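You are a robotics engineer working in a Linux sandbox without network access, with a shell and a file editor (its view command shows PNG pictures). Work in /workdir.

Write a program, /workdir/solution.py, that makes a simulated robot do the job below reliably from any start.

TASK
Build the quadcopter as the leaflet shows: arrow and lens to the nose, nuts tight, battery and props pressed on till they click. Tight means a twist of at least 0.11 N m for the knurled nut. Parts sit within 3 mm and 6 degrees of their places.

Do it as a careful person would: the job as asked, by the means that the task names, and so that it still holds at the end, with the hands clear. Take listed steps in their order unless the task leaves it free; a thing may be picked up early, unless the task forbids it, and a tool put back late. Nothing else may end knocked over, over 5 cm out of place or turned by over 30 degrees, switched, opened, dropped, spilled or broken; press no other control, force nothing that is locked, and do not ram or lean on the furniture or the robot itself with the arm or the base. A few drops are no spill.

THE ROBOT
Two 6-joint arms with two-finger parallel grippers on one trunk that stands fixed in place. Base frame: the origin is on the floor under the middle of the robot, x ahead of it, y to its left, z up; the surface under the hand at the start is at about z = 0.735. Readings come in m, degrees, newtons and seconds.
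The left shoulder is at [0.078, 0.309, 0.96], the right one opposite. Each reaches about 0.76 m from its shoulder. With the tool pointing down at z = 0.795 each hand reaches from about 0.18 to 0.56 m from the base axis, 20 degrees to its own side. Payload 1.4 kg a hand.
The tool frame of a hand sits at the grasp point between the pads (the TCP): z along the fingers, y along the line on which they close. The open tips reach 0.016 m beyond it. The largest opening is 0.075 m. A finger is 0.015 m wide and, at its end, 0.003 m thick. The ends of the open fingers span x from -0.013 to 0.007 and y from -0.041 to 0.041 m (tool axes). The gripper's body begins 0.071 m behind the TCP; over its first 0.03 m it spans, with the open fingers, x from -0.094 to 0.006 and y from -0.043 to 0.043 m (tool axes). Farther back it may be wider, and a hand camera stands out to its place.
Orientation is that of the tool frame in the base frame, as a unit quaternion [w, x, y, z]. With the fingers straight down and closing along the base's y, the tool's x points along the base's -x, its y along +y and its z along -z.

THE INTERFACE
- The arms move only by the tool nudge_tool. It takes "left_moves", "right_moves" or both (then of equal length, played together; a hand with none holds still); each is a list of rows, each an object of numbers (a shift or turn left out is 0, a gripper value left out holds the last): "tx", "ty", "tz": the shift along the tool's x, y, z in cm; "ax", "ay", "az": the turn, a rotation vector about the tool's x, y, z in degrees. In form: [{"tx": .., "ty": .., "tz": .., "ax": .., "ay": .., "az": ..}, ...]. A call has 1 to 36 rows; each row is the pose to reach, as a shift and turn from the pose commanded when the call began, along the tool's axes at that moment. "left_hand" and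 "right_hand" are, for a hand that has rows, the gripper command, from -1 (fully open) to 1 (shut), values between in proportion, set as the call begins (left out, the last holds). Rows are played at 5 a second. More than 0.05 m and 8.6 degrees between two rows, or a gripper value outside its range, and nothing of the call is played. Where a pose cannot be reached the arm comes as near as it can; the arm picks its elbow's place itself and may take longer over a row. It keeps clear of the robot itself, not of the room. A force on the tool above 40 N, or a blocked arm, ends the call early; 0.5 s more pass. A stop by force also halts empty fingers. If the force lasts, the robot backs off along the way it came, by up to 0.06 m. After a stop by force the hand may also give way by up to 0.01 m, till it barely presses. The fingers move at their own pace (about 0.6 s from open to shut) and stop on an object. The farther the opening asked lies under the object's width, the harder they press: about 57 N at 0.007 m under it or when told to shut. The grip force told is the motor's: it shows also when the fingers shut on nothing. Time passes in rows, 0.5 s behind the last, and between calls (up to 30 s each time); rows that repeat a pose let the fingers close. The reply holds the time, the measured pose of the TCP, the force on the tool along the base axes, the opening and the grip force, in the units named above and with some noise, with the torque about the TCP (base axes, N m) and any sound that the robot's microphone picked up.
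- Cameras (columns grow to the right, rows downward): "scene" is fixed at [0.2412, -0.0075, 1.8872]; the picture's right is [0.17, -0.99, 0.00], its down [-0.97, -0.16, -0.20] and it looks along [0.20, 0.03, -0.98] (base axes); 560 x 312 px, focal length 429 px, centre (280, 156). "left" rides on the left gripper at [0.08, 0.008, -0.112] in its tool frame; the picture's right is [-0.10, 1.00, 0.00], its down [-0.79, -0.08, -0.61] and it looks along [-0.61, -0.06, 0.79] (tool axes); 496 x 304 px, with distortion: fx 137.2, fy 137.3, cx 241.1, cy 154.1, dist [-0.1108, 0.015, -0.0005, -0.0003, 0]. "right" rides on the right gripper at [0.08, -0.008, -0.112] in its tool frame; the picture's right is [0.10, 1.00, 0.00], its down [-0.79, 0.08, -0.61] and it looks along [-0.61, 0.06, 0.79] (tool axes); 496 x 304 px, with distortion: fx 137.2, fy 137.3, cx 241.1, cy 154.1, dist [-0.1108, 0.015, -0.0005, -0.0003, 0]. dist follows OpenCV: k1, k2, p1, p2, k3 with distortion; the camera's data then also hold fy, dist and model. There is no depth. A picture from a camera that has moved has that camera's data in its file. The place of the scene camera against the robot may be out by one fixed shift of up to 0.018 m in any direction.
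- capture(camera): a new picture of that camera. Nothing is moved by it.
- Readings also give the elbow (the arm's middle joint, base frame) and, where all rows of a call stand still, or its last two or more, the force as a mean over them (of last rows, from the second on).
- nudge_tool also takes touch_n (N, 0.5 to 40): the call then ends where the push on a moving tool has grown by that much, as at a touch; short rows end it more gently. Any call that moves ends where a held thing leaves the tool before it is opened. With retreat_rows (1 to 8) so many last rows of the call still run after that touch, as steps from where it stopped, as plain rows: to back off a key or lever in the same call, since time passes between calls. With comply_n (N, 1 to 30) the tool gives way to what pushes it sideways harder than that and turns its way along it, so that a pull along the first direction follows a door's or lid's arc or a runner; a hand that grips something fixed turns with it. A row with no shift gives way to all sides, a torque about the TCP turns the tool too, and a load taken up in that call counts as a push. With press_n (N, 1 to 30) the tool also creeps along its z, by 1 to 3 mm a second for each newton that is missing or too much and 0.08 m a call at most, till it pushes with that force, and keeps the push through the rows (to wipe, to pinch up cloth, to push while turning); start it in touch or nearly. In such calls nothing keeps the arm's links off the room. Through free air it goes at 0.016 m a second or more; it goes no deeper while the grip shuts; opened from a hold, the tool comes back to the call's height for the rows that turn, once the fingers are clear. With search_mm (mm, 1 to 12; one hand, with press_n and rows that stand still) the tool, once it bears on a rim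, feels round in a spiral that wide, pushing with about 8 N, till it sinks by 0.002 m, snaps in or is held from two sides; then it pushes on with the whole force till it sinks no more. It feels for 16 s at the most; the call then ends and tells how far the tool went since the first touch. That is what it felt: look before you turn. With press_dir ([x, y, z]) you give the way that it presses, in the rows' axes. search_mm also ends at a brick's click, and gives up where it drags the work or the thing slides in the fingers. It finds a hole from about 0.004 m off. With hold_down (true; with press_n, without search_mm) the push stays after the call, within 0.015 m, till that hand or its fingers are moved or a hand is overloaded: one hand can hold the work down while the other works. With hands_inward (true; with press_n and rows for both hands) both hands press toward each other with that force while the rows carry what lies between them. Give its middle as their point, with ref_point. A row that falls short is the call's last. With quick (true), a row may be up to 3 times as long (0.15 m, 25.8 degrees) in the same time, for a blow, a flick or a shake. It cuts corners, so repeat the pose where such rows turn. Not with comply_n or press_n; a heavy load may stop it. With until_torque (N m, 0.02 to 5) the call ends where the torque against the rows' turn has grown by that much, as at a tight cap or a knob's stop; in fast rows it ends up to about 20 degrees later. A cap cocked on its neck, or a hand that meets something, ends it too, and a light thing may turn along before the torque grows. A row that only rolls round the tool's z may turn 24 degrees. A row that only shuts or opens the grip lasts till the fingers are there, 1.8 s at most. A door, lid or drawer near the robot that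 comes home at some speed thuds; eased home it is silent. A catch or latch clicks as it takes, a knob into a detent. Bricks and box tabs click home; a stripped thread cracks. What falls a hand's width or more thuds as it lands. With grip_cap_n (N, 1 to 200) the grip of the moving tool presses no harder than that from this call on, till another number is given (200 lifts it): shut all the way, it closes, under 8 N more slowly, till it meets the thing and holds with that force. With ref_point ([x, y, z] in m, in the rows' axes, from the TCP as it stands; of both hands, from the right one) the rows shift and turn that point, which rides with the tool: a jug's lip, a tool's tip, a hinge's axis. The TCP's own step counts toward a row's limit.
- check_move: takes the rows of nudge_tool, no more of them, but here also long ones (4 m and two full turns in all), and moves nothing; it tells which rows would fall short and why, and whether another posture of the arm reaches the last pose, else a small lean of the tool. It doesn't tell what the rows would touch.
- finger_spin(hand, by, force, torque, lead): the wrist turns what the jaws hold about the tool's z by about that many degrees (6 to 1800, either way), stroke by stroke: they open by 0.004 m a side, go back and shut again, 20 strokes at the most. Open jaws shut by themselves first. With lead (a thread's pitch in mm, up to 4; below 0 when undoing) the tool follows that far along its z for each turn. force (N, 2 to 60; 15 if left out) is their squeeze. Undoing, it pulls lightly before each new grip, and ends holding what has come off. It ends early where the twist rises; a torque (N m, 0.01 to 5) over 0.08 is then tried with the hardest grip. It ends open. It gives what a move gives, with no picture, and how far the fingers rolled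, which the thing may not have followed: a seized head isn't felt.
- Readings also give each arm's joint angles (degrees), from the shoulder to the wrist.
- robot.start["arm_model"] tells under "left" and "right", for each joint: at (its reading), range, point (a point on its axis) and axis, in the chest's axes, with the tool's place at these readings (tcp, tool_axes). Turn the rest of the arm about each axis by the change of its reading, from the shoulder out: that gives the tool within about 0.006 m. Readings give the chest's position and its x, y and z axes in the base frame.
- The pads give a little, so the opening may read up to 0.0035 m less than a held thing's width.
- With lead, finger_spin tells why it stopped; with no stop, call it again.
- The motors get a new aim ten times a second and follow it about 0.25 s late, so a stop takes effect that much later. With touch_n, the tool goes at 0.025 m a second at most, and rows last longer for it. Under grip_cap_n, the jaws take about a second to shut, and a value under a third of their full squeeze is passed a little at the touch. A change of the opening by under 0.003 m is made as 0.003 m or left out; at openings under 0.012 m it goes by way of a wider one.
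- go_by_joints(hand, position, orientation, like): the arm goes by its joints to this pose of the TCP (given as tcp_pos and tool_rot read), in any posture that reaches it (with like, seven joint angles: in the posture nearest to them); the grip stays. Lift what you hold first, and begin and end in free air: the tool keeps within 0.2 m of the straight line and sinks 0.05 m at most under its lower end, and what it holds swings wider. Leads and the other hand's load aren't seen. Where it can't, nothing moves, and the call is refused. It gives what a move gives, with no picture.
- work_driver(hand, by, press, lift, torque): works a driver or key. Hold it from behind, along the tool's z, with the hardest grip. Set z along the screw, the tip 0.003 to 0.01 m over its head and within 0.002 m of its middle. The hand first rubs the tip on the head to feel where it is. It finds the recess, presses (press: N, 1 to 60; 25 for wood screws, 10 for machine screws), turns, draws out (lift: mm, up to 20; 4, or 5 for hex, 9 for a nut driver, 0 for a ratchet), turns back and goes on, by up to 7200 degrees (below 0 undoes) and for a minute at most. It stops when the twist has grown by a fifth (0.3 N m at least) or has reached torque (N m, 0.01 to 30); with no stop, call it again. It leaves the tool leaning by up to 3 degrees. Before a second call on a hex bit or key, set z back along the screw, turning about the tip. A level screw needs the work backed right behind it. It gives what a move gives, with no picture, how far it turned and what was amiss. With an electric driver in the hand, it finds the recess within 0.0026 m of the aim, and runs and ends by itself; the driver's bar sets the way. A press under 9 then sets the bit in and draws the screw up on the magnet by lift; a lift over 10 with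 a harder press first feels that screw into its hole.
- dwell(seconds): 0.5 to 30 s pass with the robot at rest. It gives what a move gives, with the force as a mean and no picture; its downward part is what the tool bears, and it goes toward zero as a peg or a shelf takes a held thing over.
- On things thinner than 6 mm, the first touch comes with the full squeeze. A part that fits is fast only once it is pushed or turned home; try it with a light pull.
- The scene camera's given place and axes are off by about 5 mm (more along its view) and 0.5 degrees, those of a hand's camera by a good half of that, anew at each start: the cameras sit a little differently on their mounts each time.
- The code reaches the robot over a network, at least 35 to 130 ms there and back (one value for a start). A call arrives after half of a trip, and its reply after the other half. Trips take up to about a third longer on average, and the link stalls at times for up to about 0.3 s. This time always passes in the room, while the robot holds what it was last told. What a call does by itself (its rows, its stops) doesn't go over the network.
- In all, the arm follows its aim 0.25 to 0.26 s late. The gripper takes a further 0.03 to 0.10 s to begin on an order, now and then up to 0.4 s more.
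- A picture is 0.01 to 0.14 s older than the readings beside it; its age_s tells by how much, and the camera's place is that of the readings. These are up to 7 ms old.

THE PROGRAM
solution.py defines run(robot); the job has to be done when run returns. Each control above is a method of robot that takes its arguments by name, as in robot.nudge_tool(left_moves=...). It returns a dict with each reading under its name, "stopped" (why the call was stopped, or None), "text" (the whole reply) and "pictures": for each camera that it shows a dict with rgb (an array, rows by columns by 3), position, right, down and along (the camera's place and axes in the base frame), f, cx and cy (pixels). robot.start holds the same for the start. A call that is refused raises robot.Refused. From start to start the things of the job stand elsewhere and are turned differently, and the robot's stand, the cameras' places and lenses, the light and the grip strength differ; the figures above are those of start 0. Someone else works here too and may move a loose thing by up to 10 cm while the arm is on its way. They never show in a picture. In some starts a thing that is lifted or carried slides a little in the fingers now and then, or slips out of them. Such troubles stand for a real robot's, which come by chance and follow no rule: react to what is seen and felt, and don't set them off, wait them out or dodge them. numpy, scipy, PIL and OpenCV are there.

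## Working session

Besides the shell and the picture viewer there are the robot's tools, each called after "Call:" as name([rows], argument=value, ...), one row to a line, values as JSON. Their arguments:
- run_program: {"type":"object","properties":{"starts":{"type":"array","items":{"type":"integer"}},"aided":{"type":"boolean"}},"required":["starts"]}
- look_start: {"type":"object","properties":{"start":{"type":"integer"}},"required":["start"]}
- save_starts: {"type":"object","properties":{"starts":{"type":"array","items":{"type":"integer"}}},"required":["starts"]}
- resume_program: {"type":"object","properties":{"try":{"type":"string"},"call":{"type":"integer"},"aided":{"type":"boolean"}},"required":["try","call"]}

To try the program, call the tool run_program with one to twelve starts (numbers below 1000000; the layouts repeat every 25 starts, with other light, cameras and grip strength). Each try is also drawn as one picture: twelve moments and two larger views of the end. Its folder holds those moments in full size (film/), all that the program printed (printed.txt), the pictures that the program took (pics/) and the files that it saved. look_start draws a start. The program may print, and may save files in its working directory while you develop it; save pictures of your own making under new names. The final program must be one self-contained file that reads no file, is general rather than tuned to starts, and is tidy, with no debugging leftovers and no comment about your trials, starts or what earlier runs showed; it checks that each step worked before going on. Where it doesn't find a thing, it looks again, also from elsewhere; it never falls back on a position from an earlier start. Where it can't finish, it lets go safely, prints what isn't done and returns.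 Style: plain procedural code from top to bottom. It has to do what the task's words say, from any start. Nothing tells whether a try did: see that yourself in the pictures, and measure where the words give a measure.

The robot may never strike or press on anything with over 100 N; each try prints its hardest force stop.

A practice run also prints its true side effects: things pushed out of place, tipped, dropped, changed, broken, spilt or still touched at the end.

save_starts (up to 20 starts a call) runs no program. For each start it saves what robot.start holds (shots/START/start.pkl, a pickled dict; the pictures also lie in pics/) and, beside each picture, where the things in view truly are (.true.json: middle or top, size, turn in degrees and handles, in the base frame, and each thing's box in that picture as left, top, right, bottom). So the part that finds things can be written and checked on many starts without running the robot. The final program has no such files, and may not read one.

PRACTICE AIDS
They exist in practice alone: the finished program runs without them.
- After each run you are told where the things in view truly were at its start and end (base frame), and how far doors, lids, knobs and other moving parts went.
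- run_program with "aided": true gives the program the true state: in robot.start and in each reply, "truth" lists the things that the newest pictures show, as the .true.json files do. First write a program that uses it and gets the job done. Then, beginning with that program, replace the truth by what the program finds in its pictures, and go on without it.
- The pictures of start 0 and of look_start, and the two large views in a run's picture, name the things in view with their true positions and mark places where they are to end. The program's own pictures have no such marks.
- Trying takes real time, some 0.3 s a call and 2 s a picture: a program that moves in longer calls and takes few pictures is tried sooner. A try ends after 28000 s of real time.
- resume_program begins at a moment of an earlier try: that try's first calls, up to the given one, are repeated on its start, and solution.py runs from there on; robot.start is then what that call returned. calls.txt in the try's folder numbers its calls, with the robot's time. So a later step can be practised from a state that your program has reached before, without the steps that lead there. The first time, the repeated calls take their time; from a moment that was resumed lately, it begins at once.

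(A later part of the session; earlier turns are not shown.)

View /workdir/v/a.png

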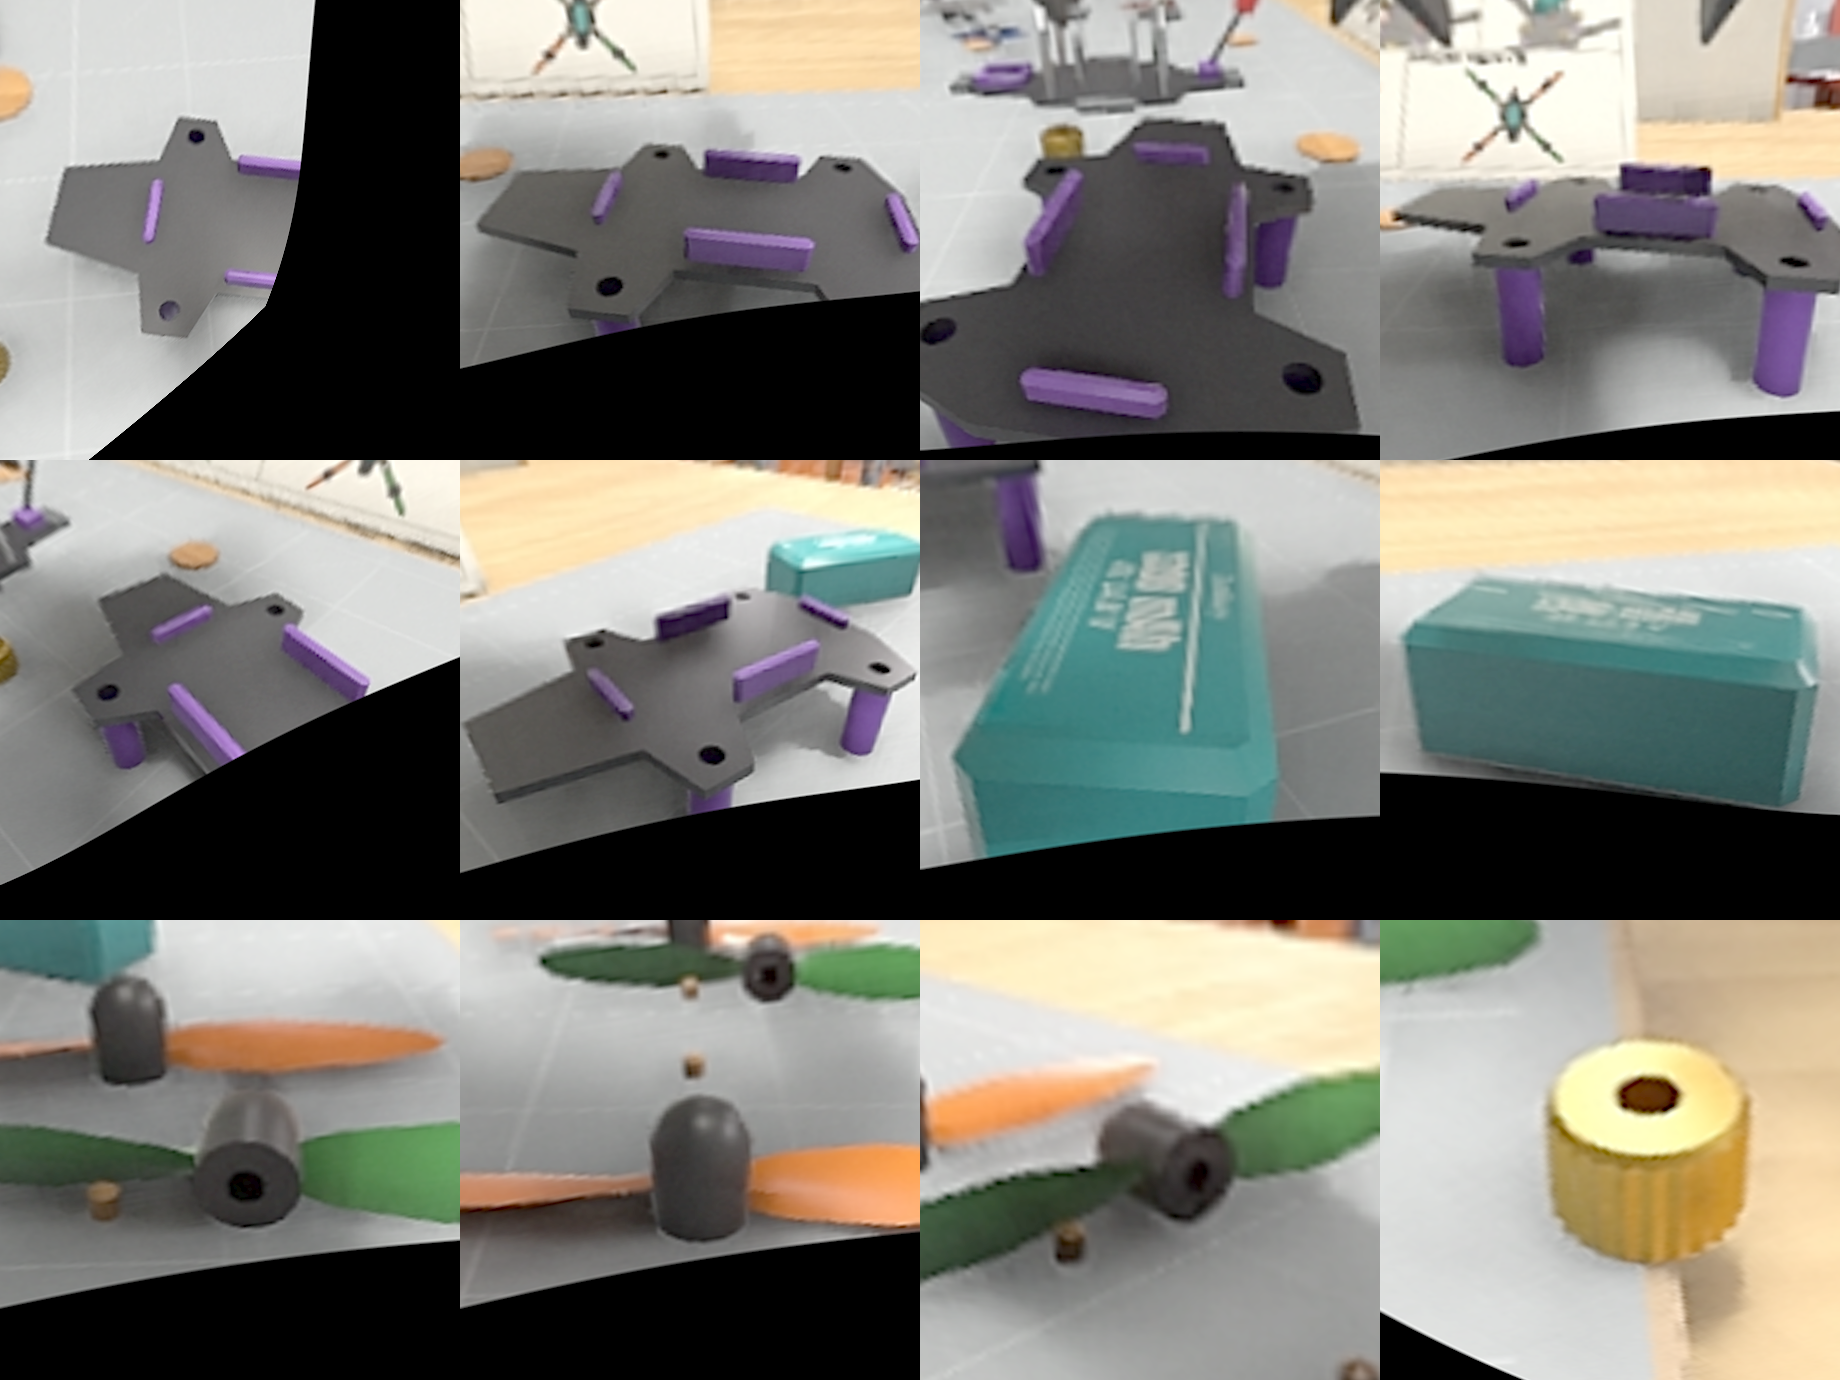

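View /workdir/v/b.png

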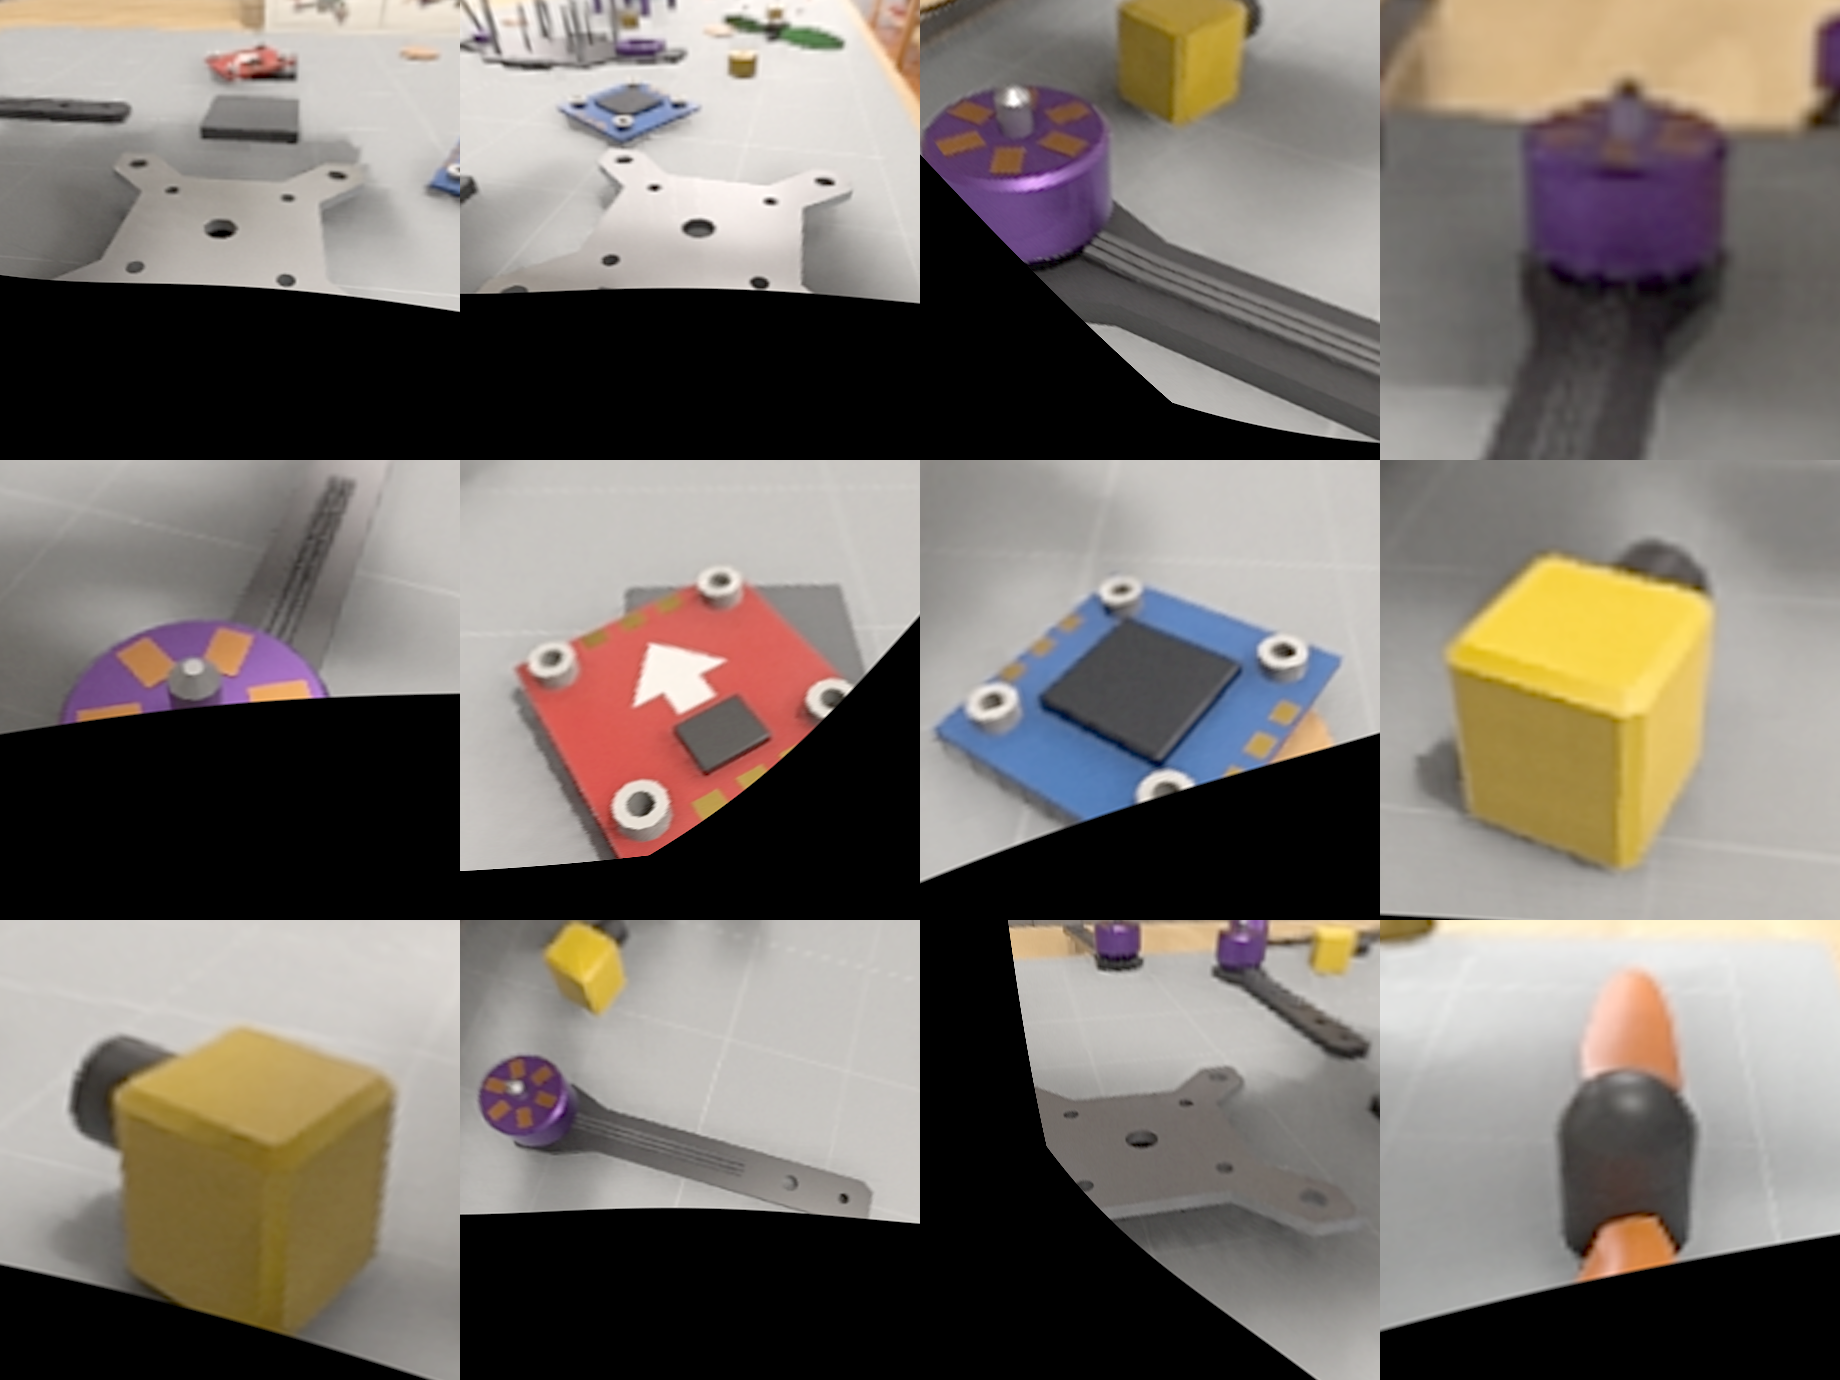

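```bash
cd /workdir; ls; cat base.py; cat ex2.py
```

```text
base.py
calib.py
ex1.py
ex2.py
gridloc.py
kin.py
pics
plot.py
runs
shots
solution.py
start0
survey28.pkl
tr.py
up.py
v
import numpy as np, cv2, pickle, json
from scipy.spatial.transform import Rotation as Ro
np.set_printoptions(precision=4,suppress=True,linewidth=200)
DOWN=np.diag([-1.,1,-1])
def rot(q): return Ro.from_quat([q[1],q[2],q[3],q[0]]).as_matrix()
def Rz(d): return Ro.from_euler('z',d,degrees=True).as_matrix()
def Ry(d): return Ro.from_euler('y',d,degrees=True).as_matrix()
def Rx(d): return Ro.from_euler('x',d,degrees=True).as_matrix()
SIDE={'left':1,'right':-1}
LO=np.array([-148,-88,2,-88,2,-118.]);HI=np.array([173,118,175,88,178,118.])
def fk(h,q):
    s=SIDE[h]
    R=Rz(-s*q[0]);p=np.array([0.06,0.3*s,0.96])+R@[0.02,0,0]
    R=R@Ry(q[1]);p=p+R@[0,0,0.264]
    R=R@Ry(q[2]-90);p=p+R@[0.245,0,0.06]
    R=R@Ry(q[3]-90);p=p+R@[0,0,-0.074]
    R=R@Rx(s*(q[4]-90))@Rz(s*q[5]);p=p+R@[-0.044,0,-0.1663]
    return p,R@DOWN
def ik(h,p,R):
    s=SIDE[h]
    W=np.array(p)-0.044*R[:,0]-0.1663*R[:,2]-[0.06,0.3*s,0.96]
    a=np.degrees(np.arctan2(W[1],W[0]));W=Rz(-a)@W
    pitch,side,roll=Ro.from_matrix(Rz(-a)@R@DOWN).as_euler('YXZ',degrees=True)
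    x,z=W[0]-0.02+0.074*np.sin(np.radians(pitch)),W[2]+0.074*np.cos(np.radians(pitch))
    l2=np.hypot(.245,.06);d=np.hypot(x,z)
    c=(d*d-.264**2-l2**2)/(2*.264*l2)
    e=np.arccos(np.clip(c,-1,1))
    q2=np.degrees(np.arctan2(x,z)-np.arctan2(l2*np.sin(e),.264+l2*np.cos(e)))
    q3=np.degrees(e+np.arctan2(.06,.245))
    q=np.array([-s*a,q2,q3,pitch-q2-q3+180,90+s*side,s*roll])
    return q,min((q-LO).min(),(HI-q).min()),.264+l2-d
def camR(c): return np.array([c['right'],c['down'],c['along']]).T
def rays(c,uv):
    uv=np.array(uv,float).reshape(-1,2)
    K=np.array([[c['f'],0,c['cx']],[0,c.get('fy',c['f']),c['cy']],[0,0,1]])
    n=cv2.undistortPointsIter(uv[:,None],K,np.array(c.get('dist',[0,0,0,0,0]),float),None,None,(3,50,1e-9))[:,0]
    return np.c_[n,np.ones(len(n))]@camR(c).T
def onz(c,uv,z):
    d=rays(c,uv);p=np.array(c['position']);return p+d*((z-p[2])/d[:,2])[:,None]
def load(fn):
    c=json.load(open(fn.replace('.png','.json')));c['rgb']=cv2.imread(fn)[:,:,::-1].copy();return c
def proj(c,P):
    X=(np.array(P,float)-c['position'])@camR(c);z=np.maximum(X[...,2],1e-6);x=X[...,0]/z;y=X[...,1]/z
    k1,k2,p1,p2,_=c.get('dist',[0]*5);r=x*x+y*y;g=1+k1*r+k2*r*r
    return np.stack([c['f']*(x*g+2*p1*x*y+p2*(r+2*x*x))+c['cx'],c.get('fy',c['f'])*(y*g+p1*(r+2*y*y)+2*p2*x*y)+c['cy']],-1)
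def rectify(c,o,du,dv,w,h):
    u,v=np.meshgrid(np.arange(w),np.arange(h))
    uv=proj(c,np.array(o)+u[...,None]*du+v[...,None]*dv).astype('f4')
    return cv2.remap(c['rgb'],uv[...,0],uv[...,1],cv2.INTER_CUBIC)
def show(fn,im): cv2.imwrite(fn,np.ascontiguousarray(im[:,:,::-1]))
def lookat(c,P,size,n=600,up=(0,0,1)):
    P=np.array(P,float);a=P-c['position'];a/=np.linalg.norm(a);r=np.cross(a,up);r/=np.linalg.norm(r);d=np.cross(a,r)
    s=size/n;return rectify(c,P-r*size/2-d*size/2,r*s,d*s,n,n)
def gam(im,g=0.6): return (255*(im/255.)**g).astype('u1')
cmd={};LOG=[]
JI=[0,1,3,4,5,6]
CAMT={}
def init(robot):
    s=robot.start
    for h in SIDE:
        p,R=np.array(s[h+'_tcp_pos']),rot(s[h+'_tool_rot']);c=s['pictures'][h]
        CAMT[h]=(R.T@(c['position']-p),R.T@camR(c),c)
        cmd[h]=ik(h,p,R)[0]
def rows_for(h,qs):
    p0,R0=fk(h,cmd[h]);out=[]
    for q in qs:
        p,R=fk(h,q)
        out.append(dict(zip(('tx','ty','tz','ax','ay','az'),map(float,np.r_[R0.T@(p-p0)*100,Ro.from_matrix(R0.T@R).as_rotvec(degrees=True)]))))
    return out
def meas(r,h): return ik(h,r[h+'_tcp_pos'],rot(r[h+'_tool_rot']))[0]
def log(r,h,tag=''):
    LOG.append(dict(h=h,tag=tag,cmd=cmd[h].copy(),r={k:v for k,v in r.items() if k not in('pictures','text')}))
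def jmove(robot,h,q,hold=1,speed=1,tag='',**kw):
    q=np.array(q,float);q0=cmd[h]
    pts=[fk(h,q0+(q-q0)*t) for t in np.linspace(0,1,7)]
    n=max(1,int(np.ceil(6*max(max(np.linalg.norm(b[0]-a[0])/0.04,np.degrees(Ro.from_matrix(a[1].T@b[1]).magnitude())/7) for a,b in zip(pts,pts[1:]))/speed)))
    qs=[q0+(q-q0)*(i+1)/n for i in range(n)]+[q]*hold
    while qs:
        part,qs=qs[:18],qs[18:]
        r=robot.nudge_tool(**{h+'_moves':rows_for(h,part)},**kw);cmd[h]=part[-1]
        if r['stopped']: print('STOP',r['stopped']);cmd[h]=meas(r,h);break
    log(r,h,tag);return r
def line(robot,h,p,R=None,hold=1,step=0.03,tag='',**kw):
    p0,R0=fk(h,cmd[h]);R=R0 if R is None else R;p=np.array(p,float)
    w=Ro.from_matrix(R0.T@R).as_rotvec()
    n=int(max(1,np.ceil(np.linalg.norm(p-p0)/step),np.ceil(np.degrees(np.linalg.norm(w))/7)))
    qs=[ik(h,p0+(p-p0)*t,R0@Ro.from_rotvec(w*t).as_matrix())[0] for t in np.arange(1,n+1)/n];qs+=[qs[-1]]*hold
    r=robot.nudge_tool(**{h+'_moves':rows_for(h,qs)},**kw);cmd[h]=qs[-1]
    if r['stopped']: print('STOP',r['stopped']);cmd[h]=meas(r,h)
    log(r,h,tag);return r
def settle(robot,h,q,n=2):
    r=jmove(robot,h,q,speed=0.6)
    for i in range(n):
        e=q-meas(r,h)
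        if abs(e).max()<0.4:break
        r=jmove(robot,h,cmd[h]+0.8*e)
    return r
def sync(robot,h,p,R):
    q=Ro.from_matrix(R).as_quat()
    r=robot.go_by_joints(hand=h,position=list(map(float,p)),orientation=[float(q[i]) for i in(3,0,1,2)])
    cmd[h]=ik(h,p,R)[0];log(r,h,'sync');return r
def radial(h,p,tilt,roll=0,daz=0):
    az=np.degrees(np.arctan2(p[1]-0.3*SIDE[h],p[0]-0.06))+daz
    return Rz(az)@Ry(-tilt)@Rz(roll)@DOWN
HULL=np.array([[x,y,z] for y in(-.043,.043) for x,z in((.007,.016),(-.013,.016),(0.006,-.03),(-.05,-.03),(.006,-.071),(-.094,-.071),(-.094,-.1),(.006,-.1))]+[[.08+a,b,-.112+c] for a,c in((.02,0),(-.02,0),(0,.02),(0,-.02)) for b in(-.025,.025)]+[[-.044+.035*np.cos(a),.035*np.sin(a),z] for a in np.arange(6)*1.047 for z in(-.12,-.2)])
def view(h,P,dist,az,el,floor):
    P=np.array(P);C=P+dist*np.array([np.cos(np.radians(el))*np.cos(np.radians(az)),np.cos(np.radians(el))*np.sin(np.radians(az)),np.sin(np.radians(el))])
    t,Rc,c=CAMT[h];best=None
    for tilt in range(0,95,10):
      for daz in range(-80,81,20):
        for roll in range(-120,121,20):
            R=radial(h,P,tilt,roll,daz);p=C-R@t
            X=(R@Rc).T@(P-C);u,v=X[:2]/max(X[2],1e-6)
            if X[2]<0 or abs(u)>1.4 or v<-1.0 or v>max(-0.25,abs(u)-0.9): continue
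            H=p+HULL@R.T
            if (H[:,2]<floor(H)).any():continue
            cost=u*u*0.5+(v+0.5)**2+0.001*tilt+0.001*abs(roll)
            if best and cost>best[0]:continue
            q,m,sl=ik(h,p,R)
            if m<5 or sl<0.004:continue
            best=(cost,q)
def raised(h,q,dz):
    p,R=fk(h,q)
    for k in np.arange(0,0.2,0.01):
        d=np.array([p[0]-0.06,p[1]-0.3*SIDE[h],0]);d/=np.linalg.norm(d)
        q2,m,sl=ik(h,p+[0,0,dz]-k*d,R)
        if m>1 and sl>0.003:return q2
    return q-[0,15,0,0,0,0]
def visit(robot,h,q,tag):
    jmove(robot,h,raised(h,cmd[h],0.09),hold=0);jmove(robot,h,raised(h,q,0.09),hold=0)
    r=settle(robot,h,q);c=robot.capture(camera=h)['pictures'][h];LOG[-1]['pic']=c;LOG[-1]['tag']=tag
```

```bash
cd /workdir; cat gridloc.py; cat calib.py; cat tr.py; python3 tr.py 28; cat up.py plot.py
```

```text
from base import *
from scipy.ndimage import gaussian_filter1d as gf
def posed(c,x):
    R=Ro.from_rotvec(x[3:]).as_matrix()@camR(c)
    d=dict(c);d['position']=np.array(c['position'])+x[:3];d['right'],d['down'],d['along']=R.T;return d
def samp(im,uv): 
    s=uv.shape[:-1];uv=uv.reshape(-1,s[-1],2).astype('f4')
    return cv2.remap(im,uv[...,0],uv[...,1],cv2.INTER_LINEAR,borderMode=cv2.BORDER_CONSTANT).reshape(s+im.shape[2:])
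def matmask(c):
    im=cv2.GaussianBlur(c['rgb'].astype('f4'),(0,0),1)+3
    L=np.log(im);g=L.mean(2);ch=np.dstack([L[...,0]-g,L[...,2]-g])
    gr=np.hypot(cv2.Sobel(g,-1,1,0),cv2.Sobel(g,-1,0,1))/8
    ok=(np.linalg.norm(ch,axis=2)<0.12)&(gr<0.05)&(g>np.log(50))
    return cv2.erode(ok.astype('u1'),np.ones((3,3)),borderValue=0).astype('f4')
def gridfit(c,M,G,stages=((16,1.5),(10,1.2),(6,1),(3,.8),(2,.8)),dbg=None):
    g=np.log(c['rgb'].astype('f4').mean(2)+3);mask=matmask(c)
    xs=G[0]+0.05*np.arange(-10,11);xs=xs[abs(xs-M[0])<0.19];ys=G[1]+0.05*np.arange(-20,21);ys=ys[abs(ys-M[1])<0.44]
    t=np.linspace(0.002,0.048,32)
    S=[np.c_[x+t,y+0*t,0.747+0*t] for x in xs[:-1] for y in ys]+[np.c_[x+0*t,y+t,0.747+0*t] for x in xs for y in ys[:-1]]
    S=np.array(S);S=S[np.linalg.norm(S[:,16]-c['position'],axis=1)<0.3]
    x=np.zeros(6);sig=np.array([.01]*3+[.06]*3)
    for rng,sm in stages:
        d=posed(c,x);X=(S-d['position'])@camR(d);uv=proj(d,S)
        vis=(X[...,2]>0.01)&(np.hypot(X[...,0],X[...,1])<2.4*X[...,2])
        tg=np.gradient(uv,axis=1);ln=np.linalg.norm(tg,axis=2)+1e-9;n=np.stack([-tg[...,1],tg[...,0]],-1)/ln[...,None]
        o=np.arange(-rng-4,rng+4.1,0.5);q=uv[:,:,None]+n[:,:,None]*o[:,None]
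        pr=samp(g,q);m=samp(mask,q)*vis[...,None]
        r=-gf(pr,sm*2,axis=2,order=2,truncate=5)*4*sm**2;r=np.clip(r,-.03,.03)
        w=m*np.minimum(ln,1.5)[...,None];sw=w.sum(1)
        z=(r*w).sum(1)/np.sqrt(sw+4);z=z[:,8:-8];o=o[8:-8]
        k=z[:,1:-1].argmax(1)+1;i=np.arange(len(k));a,b,e=z[i,k-1],z[i,k],z[i,k+1]
        off=o[k]+0.25*np.clip((a-e)/(a-2*b+e-1e-12),-2,2)
        noise=1.48*np.median(abs(z[sw[:,8:-8]>8]))+1e-9
        snr=b/noise;ok=(snr>2.2)&(sw[i,k+8]>5)&(b>=a)&(b>=e)
        wc=w[i,:,k+8];mid=np.round((wc*np.arange(32)).sum(1)/(wc.sum(1)+1e-9)).astype(int)
        P=S[i,mid][ok];N=n[i,mid][ok];Q=uv[i,mid][ok]+N*off[ok,None];W=np.minimum(snr[ok],7)/7
        f=lambda x:((proj(posed(c,x),P)-Q)*N).sum(1)
        for s in np.geomspace(rng/2,max(rng/10,.35),8):
            e=f(x);Jm=np.array([(f(x+dx)-e)/1e-6 for dx in np.eye(6)*1e-6]).T
            ww=W**2/(1+(e/s)**2)**2/0.3**2
            H=Jm.T@(Jm*ww[:,None])+np.diag(sig**-2);x=x-np.linalg.solve(H,Jm.T@(ww*e)+x/sig**2)
    e=f(x);inl=abs(e)<0.7
    d=posed(c,x);d["meas"]=(P[inl],N[inl],Q[inl],W[inl])
    return d,x,(W[inl].sum(),inl.sum(),len(e),e[inl].std()),np.sqrt(np.diag(np.linalg.inv(H)))
def bestfit(c,M,G,n=12):
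    rs=np.random.RandomState(0);out=[]
    for i in range(n):
        x0=rs.randn(6)*[.004,.004,.004,.03,.03,.03]*(i>0)
        try:d,x,q,sd=gridfit(posed(c,x0),M,G)
        except Exception as e: continue
        x=np.r_[d['position']-c['position'],Ro.from_matrix(camR(d)@camR(c).T).as_rotvec()]
        if np.linalg.norm(x[:3])<0.035: out.append((q[0],d,x,q,sd))
    return max(out,key=lambda o:o[0])[1:]
def ridges(c):
    g=np.log(c['rgb'].astype('f4').mean(2)+3);mask=matmask(c)
    y,x=np.mgrid[-10:11,-10:11];best=np.zeros_like(g);ang=np.zeros_like(g)
    for a in np.arange(24)*np.pi/24:
        u=x*np.cos(a)+y*np.sin(a);v=-x*np.sin(a)+y*np.cos(a)
        k=(1-v*v/1.2)*np.exp(-v*v/2.4-u*u/50);e=np.exp(-v*v/2.4-u*u/50);k-=e*k.sum()/e.sum();k/=abs(k).sum()
        r=cv2.filter2D(g,-1,k.astype('f4'));m=r>best;best[m]=r[m];ang[m]=a
    mask=cv2.erode(mask,np.ones((5,5)))
    v,u=np.nonzero((mask>0)&(best>0.0022));a=ang[v,u];n=np.c_[-np.sin(a),np.cos(a)];p=np.c_[u,v].astype(float)
    b=best[v,u];ok=(b>=samp(best,(p+n)[None])[0])&(b>=samp(best,(p-n)[None])[0])
    return p[ok],np.c_[np.cos(a),np.sin(a)][ok],np.minimum(b[ok]/0.006,1)
def globalfit(c,M,G):
    p,t,w=ridges(c);d=rays(c,p);d2=rays(c,p+t);C=np.array(c['position'])
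    k=(d[:,2]<0)&(np.hypot(d[:,0],d[:,1])<-2.2*d[:,2]);d,d2,w=d[k],d2[k],w[k]
    k=np.argsort(-w)[:700];d,d2,w=d[k],d2[k],w[k]
    n=np.cross(d,d2);n/=np.linalg.norm(n,axis=1)[:,None]
    a=np.radians(np.arange(-9,9.1,1.0));W=np.stack(np.meshgrid(a,a,a),-1).reshape(-1,3);Rs=Ro.from_rotvec(W).as_matrix().astype('f4')
    D=np.einsum('kij,nj->kin',Rs,d.astype('f4'));N=np.einsum('kij,nj->kin',Rs[:,:2],n.astype('f4'))
    U=D[:,:2]/np.maximum(-D[:,2:],.1);wt=(np.exp(-(N[:,::-1]/0.12)**2)*w).astype('f4')
    hs=C[2]-0.747+np.arange(-0.016,0.0161,0.003);sc=[];ph=[]
    for h in hs:
        A=(U*np.float32(h*2*np.pi/0.05));z=(wt*np.cos(A)).sum(2)+1j*(wt*np.sin(A)).sum(2);sc.append(abs(z).sum(1));ph.append(np.angle(z))
    sc=np.array(sc);out=[]
    for o in np.argsort(-sc.ravel())[:40:4]:
        i,k=np.unravel_index(o,sc.shape);dx=(G-ph[i][k]/2/np.pi*0.05-C[:2]+0.025)%0.05-0.025
        try:e,x,q,sd=gridfit(posed(c,np.r_[dx,hs[i]+.747-C[2],W[k]]),M,G,((6,1.2),(4,1),(3,.8),(2,.8)))
        except Exception: continue
        out.append((q[0],e,np.r_[e['position']-C,Ro.from_matrix(camR(e)@camR(c).T).as_rotvec()],q,sd))
    return max(out,key=lambda o:o[0])[1:]
from gridloc import *
from scipy.optimize import least_squares
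JI=[0,1,3,4,5,6]
def chain(h,q):
    s=SIDE[h];P=[];A=[]
    R=np.eye(3);p=np.array([0.06,0.3*s,0.96]);P.append(p);A.append([0,0,-s])
    R=Rz(-s*q[0]);p=p+R@[0.02,0,0];P.append(p);A.append(R[:,1])
    R=R@Ry(q[1]);p=p+R@[0,0,0.264];P.append(p);A.append(R[:,1])
    R=R@Ry(q[2]-90);p=p+R@[0.245,0,0.06];P.append(p);A.append(R[:,1])
    R=R@Ry(q[3]-90);p=p+R@[0,0,-0.074];P.append(p);A.append(s*R[:,0])
    R=R@Rx(s*(q[4]-90));P.append(p);A.append(s*R[:,2])
    R=R@Rz(s*q[5]);t=p+R@[-0.044,0,-0.1663]
    return np.array(P),np.array(A,float),t,R@DOWN
def grav(h,q):
    P,A,t,R=chain(h,q)
    ms=[(1.47,(P[1]+P[2])/2,1),(.98,(P[2]+P[3])/2,2),(.47,(P[3]+P[4])/2,3),(.4,P[4]+R[:,2]*.02,4),(.6,t+R@[-.035,0,-.095],5)]
    return np.array([sum(np.cross(c-P[j],[0,0,-9.81*m])@A[j] for m,c,k in ms if k>=j) for j in range(6)])
def model(e,x):
    h=e['h'];c=e['pic'];q=e['qm']
    if 'g' not in e:
        e['g']=grav(h,q);p,R=fk(h,q);e['T']=(R.T@(c['position']-p),R.T@camR(c))
    p,R=fk(h,q+x[:6]+x[12:18]*e['g']+x[18:24]*np.tanh(e['g']/0.03));t,Rc=e['T']
    d=dict(c);d['position']=p+R@(t+x[6:9]*1e-3)+[*x[24:27]*1e-3];d['right'],d['down'],d['along']=(R@Ro.from_rotvec(x[9:12],degrees=True).as_matrix()@Rc).T
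    return d
def resid(e,x):
    P,N,Q,W=e['true']['meas'];return ((proj(model(e,x),P)-Q)*N).sum(1)*W/0.2
def fit(E,sig,x0=None):
    act=np.nonzero(sig)[0]
    def full(y): x=np.zeros(len(sig));x[act]=y;return x
    f=lambda y:np.r_[np.concatenate([resid(e,full(y)) for e in E]),y/sig[act]]
    y=np.zeros(len(act)) if x0 is None else x0[act]
    for fs in ((30,5,1.5) if x0 is None else (1.5,)):
        r=least_squares(f,y,loss='cauchy',f_scale=fs,max_nfev=25);y=r.x
    return full(y),r.cost,full(np.sqrt(np.diag(np.linalg.inv(r.jac.T@r.jac))))
import json,sys,glob
def truth(s):
    out={}
    for c in ['scene','left','right']:
        for t in json.load(open(f'shots/{s}/pics/000_{c}.true.json'))['things']:
            out[(t['name'],tuple(t['centre']))]=t
    return sorted(out.values(),key=lambda t:t['name'])
if __name__=='__main__':
  for s in sys.argv[1:]:
    print('start',s)
    for t in truth(s): print('  ',t['name'],t['centre'],t['size'],t['yaw'],t['tilt'],t['foot_top_z'],{k:v for k,v in t.items() if k not in('name','centre','size','yaw','tilt','foot_top_z','box')})
start 28
   arm clamp plate [0.435, 0.28, 0.757] [0.072, 0.072, 0.003] -90.0 0 [0.756, 0.759] {}
   autopilot board [0.605, 0.289, 0.756] [0.041, 0.041, 0.008] 118.0 7 [0.749, 0.762] {}
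   clip-in battery [0.613, -0.238, 0.761] [0.032, 0.072, 0.028] 152.0 0 [0.747, 0.775] {}
   green push-on prop [0.497, -0.297, 0.754] [0.127, 0.015, 0.02] 83.0 90 [0.747, 0.762] {}
   green push-on prop [0.43, 0.003, 0.754] [0.127, 0.015, 0.02] -41.0 90 [0.747, 0.762] {}
   knurled nut [0.449, -0.368, 0.753] [0.017, 0.017, 0.012] -106.0 0 [0.747, 0.759] {}
   knurled nut [0.439, -0.093, 0.753] [0.017, 0.017, 0.012] -116.0 0 [0.747, 0.759] {}
   motor arm [0.373, 0.47, 0.762] [0.136, 0.029, 0.031] -96.0 0 [0.747, 0.778] {}
   motor arm [0.458, 0.55, 0.762] [0.136, 0.029, 0.031] -82.0 0 [0.747, 0.778] {}
   motor arm [0.529, 0.405, 0.762] [0.136, 0.029, 0.031] 90.0 0 [0.747, 0.778] {}
   motor arm [0.622, 0.536, 0.761] [0.136, 0.029, 0.031] 169.0 28 [0.734, 0.788] {}
   motor driver board [0.485, 0.19, 0.753] [0.044, 0.044, 0.008] 149.0 4 [0.747, 0.759] {}
   nose camera [0.591, 0.459, 0.758] [0.02, 0.031, 0.023] 74.0 0 [0.747, 0.77] {}
   orange push-on prop [0.4, -0.275, 0.757] [0.127, 0.015, 0.02] -90.0 0 [0.747, 0.766] {}
   orange push-on prop [0.538, -0.275, 0.757] [0.127, 0.015, 0.02] -90.0 0 [0.747, 0.766] {}
   top deck [0.593, -0.105, 0.766] [0.072, 0.114, 0.038] 168.0 0 [0.747, 0.785] {}
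import sys,cv2
def up(src,dst,k=3,box=None):
    im=cv2.imread(src)
    if box: im=im[box[1]:box[3],box[0]:box[2]]
    cv2.imwrite(dst,cv2.resize(im,None,fx=k,fy=k,interpolation=cv2.INTER_CUBIC))
if __name__=='__main__':
    up(sys.argv[1],sys.argv[2],float(sys.argv[3]),list(map(int,sys.argv[4:8])) or None)
import numpy as np,cv2
COL=[(200,0,0),(0,140,0),(0,0,220),(0,160,200),(180,0,180),(90,90,90)]
def plot(series,w=420,h=300,title='',lines=True):
    im=np.full((h,w,3),255,'u1')
    X=np.concatenate([np.array(s[0],float) for s in series]);Y=np.concatenate([np.array(s[1],float) for s in series])
    x0,x1,y0,y1=X.min(),X.max()+1e-9,Y.min(),Y.max()+1e-9
    f=lambda x,y:(int(45+(x-x0)/(x1-x0)*(w-55)),int(h-20-(y-y0)/(y1-y0)*(h-40)))
    for t in np.linspace(0,1,5):
        y=y0+(y1-y0)*t;cv2.line(im,f(x0,y),f(x1,y),(225,)*3);cv2.putText(im,'%.3g'%y,(0,f(x0,y)[1]),0,.38,(0,0,0))
        x=x0+(x1-x0)*t;cv2.putText(im,'%.3g'%x,(f(x,y0)[0]-15,h-5),0,.38,(0,0,0))
    for k,(x,y) in enumerate(series):
        P=[f(a,b) for a,b in zip(x,y)]
        if lines: cv2.polylines(im,[np.array(P)],False,COL[k%6],1,16)
        for p in P:cv2.circle(im,p,2,COL[k%6],-1)
    cv2.putText(im,title,(50,14),0,.5,(0,0,0));return im
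def grid(ims,n):
    ims=list(ims)
    while len(ims)%n: ims.append(np.zeros_like(ims[0]))
    return np.vstack([np.hstack(ims[i:i+n]) for i in range(0,len(ims),n)])
```

View /workdir/start0/pics/000_scene.png

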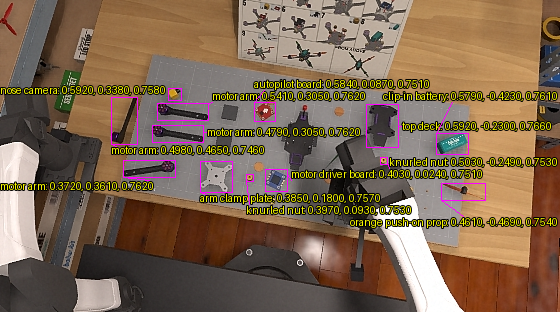

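```bash
cd /workdir; ls v | tail -50; ls runs runs/006_start28 runs/006_start28/film; cat start0/pics/000_left.json; cat shots/28/pics/000_scene.true.json | head -c 1500
```

```text
a.png
b.png
g0.png
g1.png
g2.png
g3.png
g4.png
g5.png
g6.png
l004.png
l006.png
l008.png
l011.png
l013.png
l015.png
l018.png
l020.png
l022.png
l025.png
l027.png
l029.png
runs:
002_start1
004_start0
005_start7
006_start28

runs/006_start28:
calls.txt
film
film.png
log.pkl
pics
printed.txt
solution.py

runs/006_start28/film:
00_0s.png
01_22s.png
02_43s.png
03_66s.png
04_87s.png
05_113s.png
06_140s.png
07_178s.png
08_221s.png
09_274s.png
10_339s.png
11_400s.png
{"position": [0.2047, 0.4373, 1.1032], "right": [0.0889, 0.9961, 0.0054], "down": [0.7966, -0.0744, 0.5999], "along": [0.5979, -0.049, -0.8001], "f": 137.2, "cx": 241.1, "cy": 154.1, "fy": 137.3, "dist": [-0.1108, 0.015, -0.0005, -0.0003, 0], "model": "radial", "age_s": 0.036}{"time_s": 0.0, "things": [{"name": "motor arm", "centre": [0.373, 0.47, 0.762], "size": [0.136, 0.029, 0.031], "yaw": -96.0, "tilt": 0, "foot_top_z": [0.747, 0.778], "box": [198, 96, 207, 115]}, {"name": "motor arm", "centre": [0.458, 0.55, 0.762], "size": [0.136, 0.029, 0.031], "yaw": -82.0, "tilt": 0, "foot_top_z": [0.747, 0.778]}, {"name": "motor arm", "centre": [0.529, 0.405, 0.762], "size": [0.136, 0.029, 0.031], "yaw": 90.0, "tilt": 0, "foot_top_z": [0.747, 0.778], "box": [235, 94, 249, 114]}, {"name": "motor arm", "centre": [0.622, 0.536, 0.761], "size": [0.136, 0.029, 0.031], "yaw": 169.0, "tilt": 28, "foot_top_z": [0.734, 0.788]}, {"name": "arm clamp plate", "centre": [0.435, 0.28, 0.757], "size": [0.072, 0.072, 0.003], "yaw": -90.0, "tilt": 0, "foot_top_z": [0.756, 0.759]}, {"name": "motor driver board", "centre": [0.485, 0.19, 0.753], "size": [0.044, 0.044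, 0.008], "yaw": 149.0, "tilt": 4, "foot_top_z": [0.747, 0.759], "box": [242, 134, 256, 141]}, {"name": "autopilot board", "centre": [0.605, 0.289, 0.756], "size": [0.041, 0.041, 0.008], "yaw": 118.0, "tilt": 7, "foot_top_z": [0.749, 0.762], "box": [262, 110, 277, 119]}, {"name": "nose camera", "centre": [0.591, 0.459, 0.758], "size": [0.02, 0.031, 0.023], "yaw": 74.0, "tilt": 0, "foot_top_z": [0.747, 0.77], "box": [248, 90, 256, 97]}, {"name": "top deck", "centre": [0.593, -0.105, 0.766], "size": [0.072, 0.114, 0.038], "yaw": 168.0, "tilt": 0, "foot_top_z": [0.747, 0.785], "box": [300, 166, 330, 199]}, {"name": 
```

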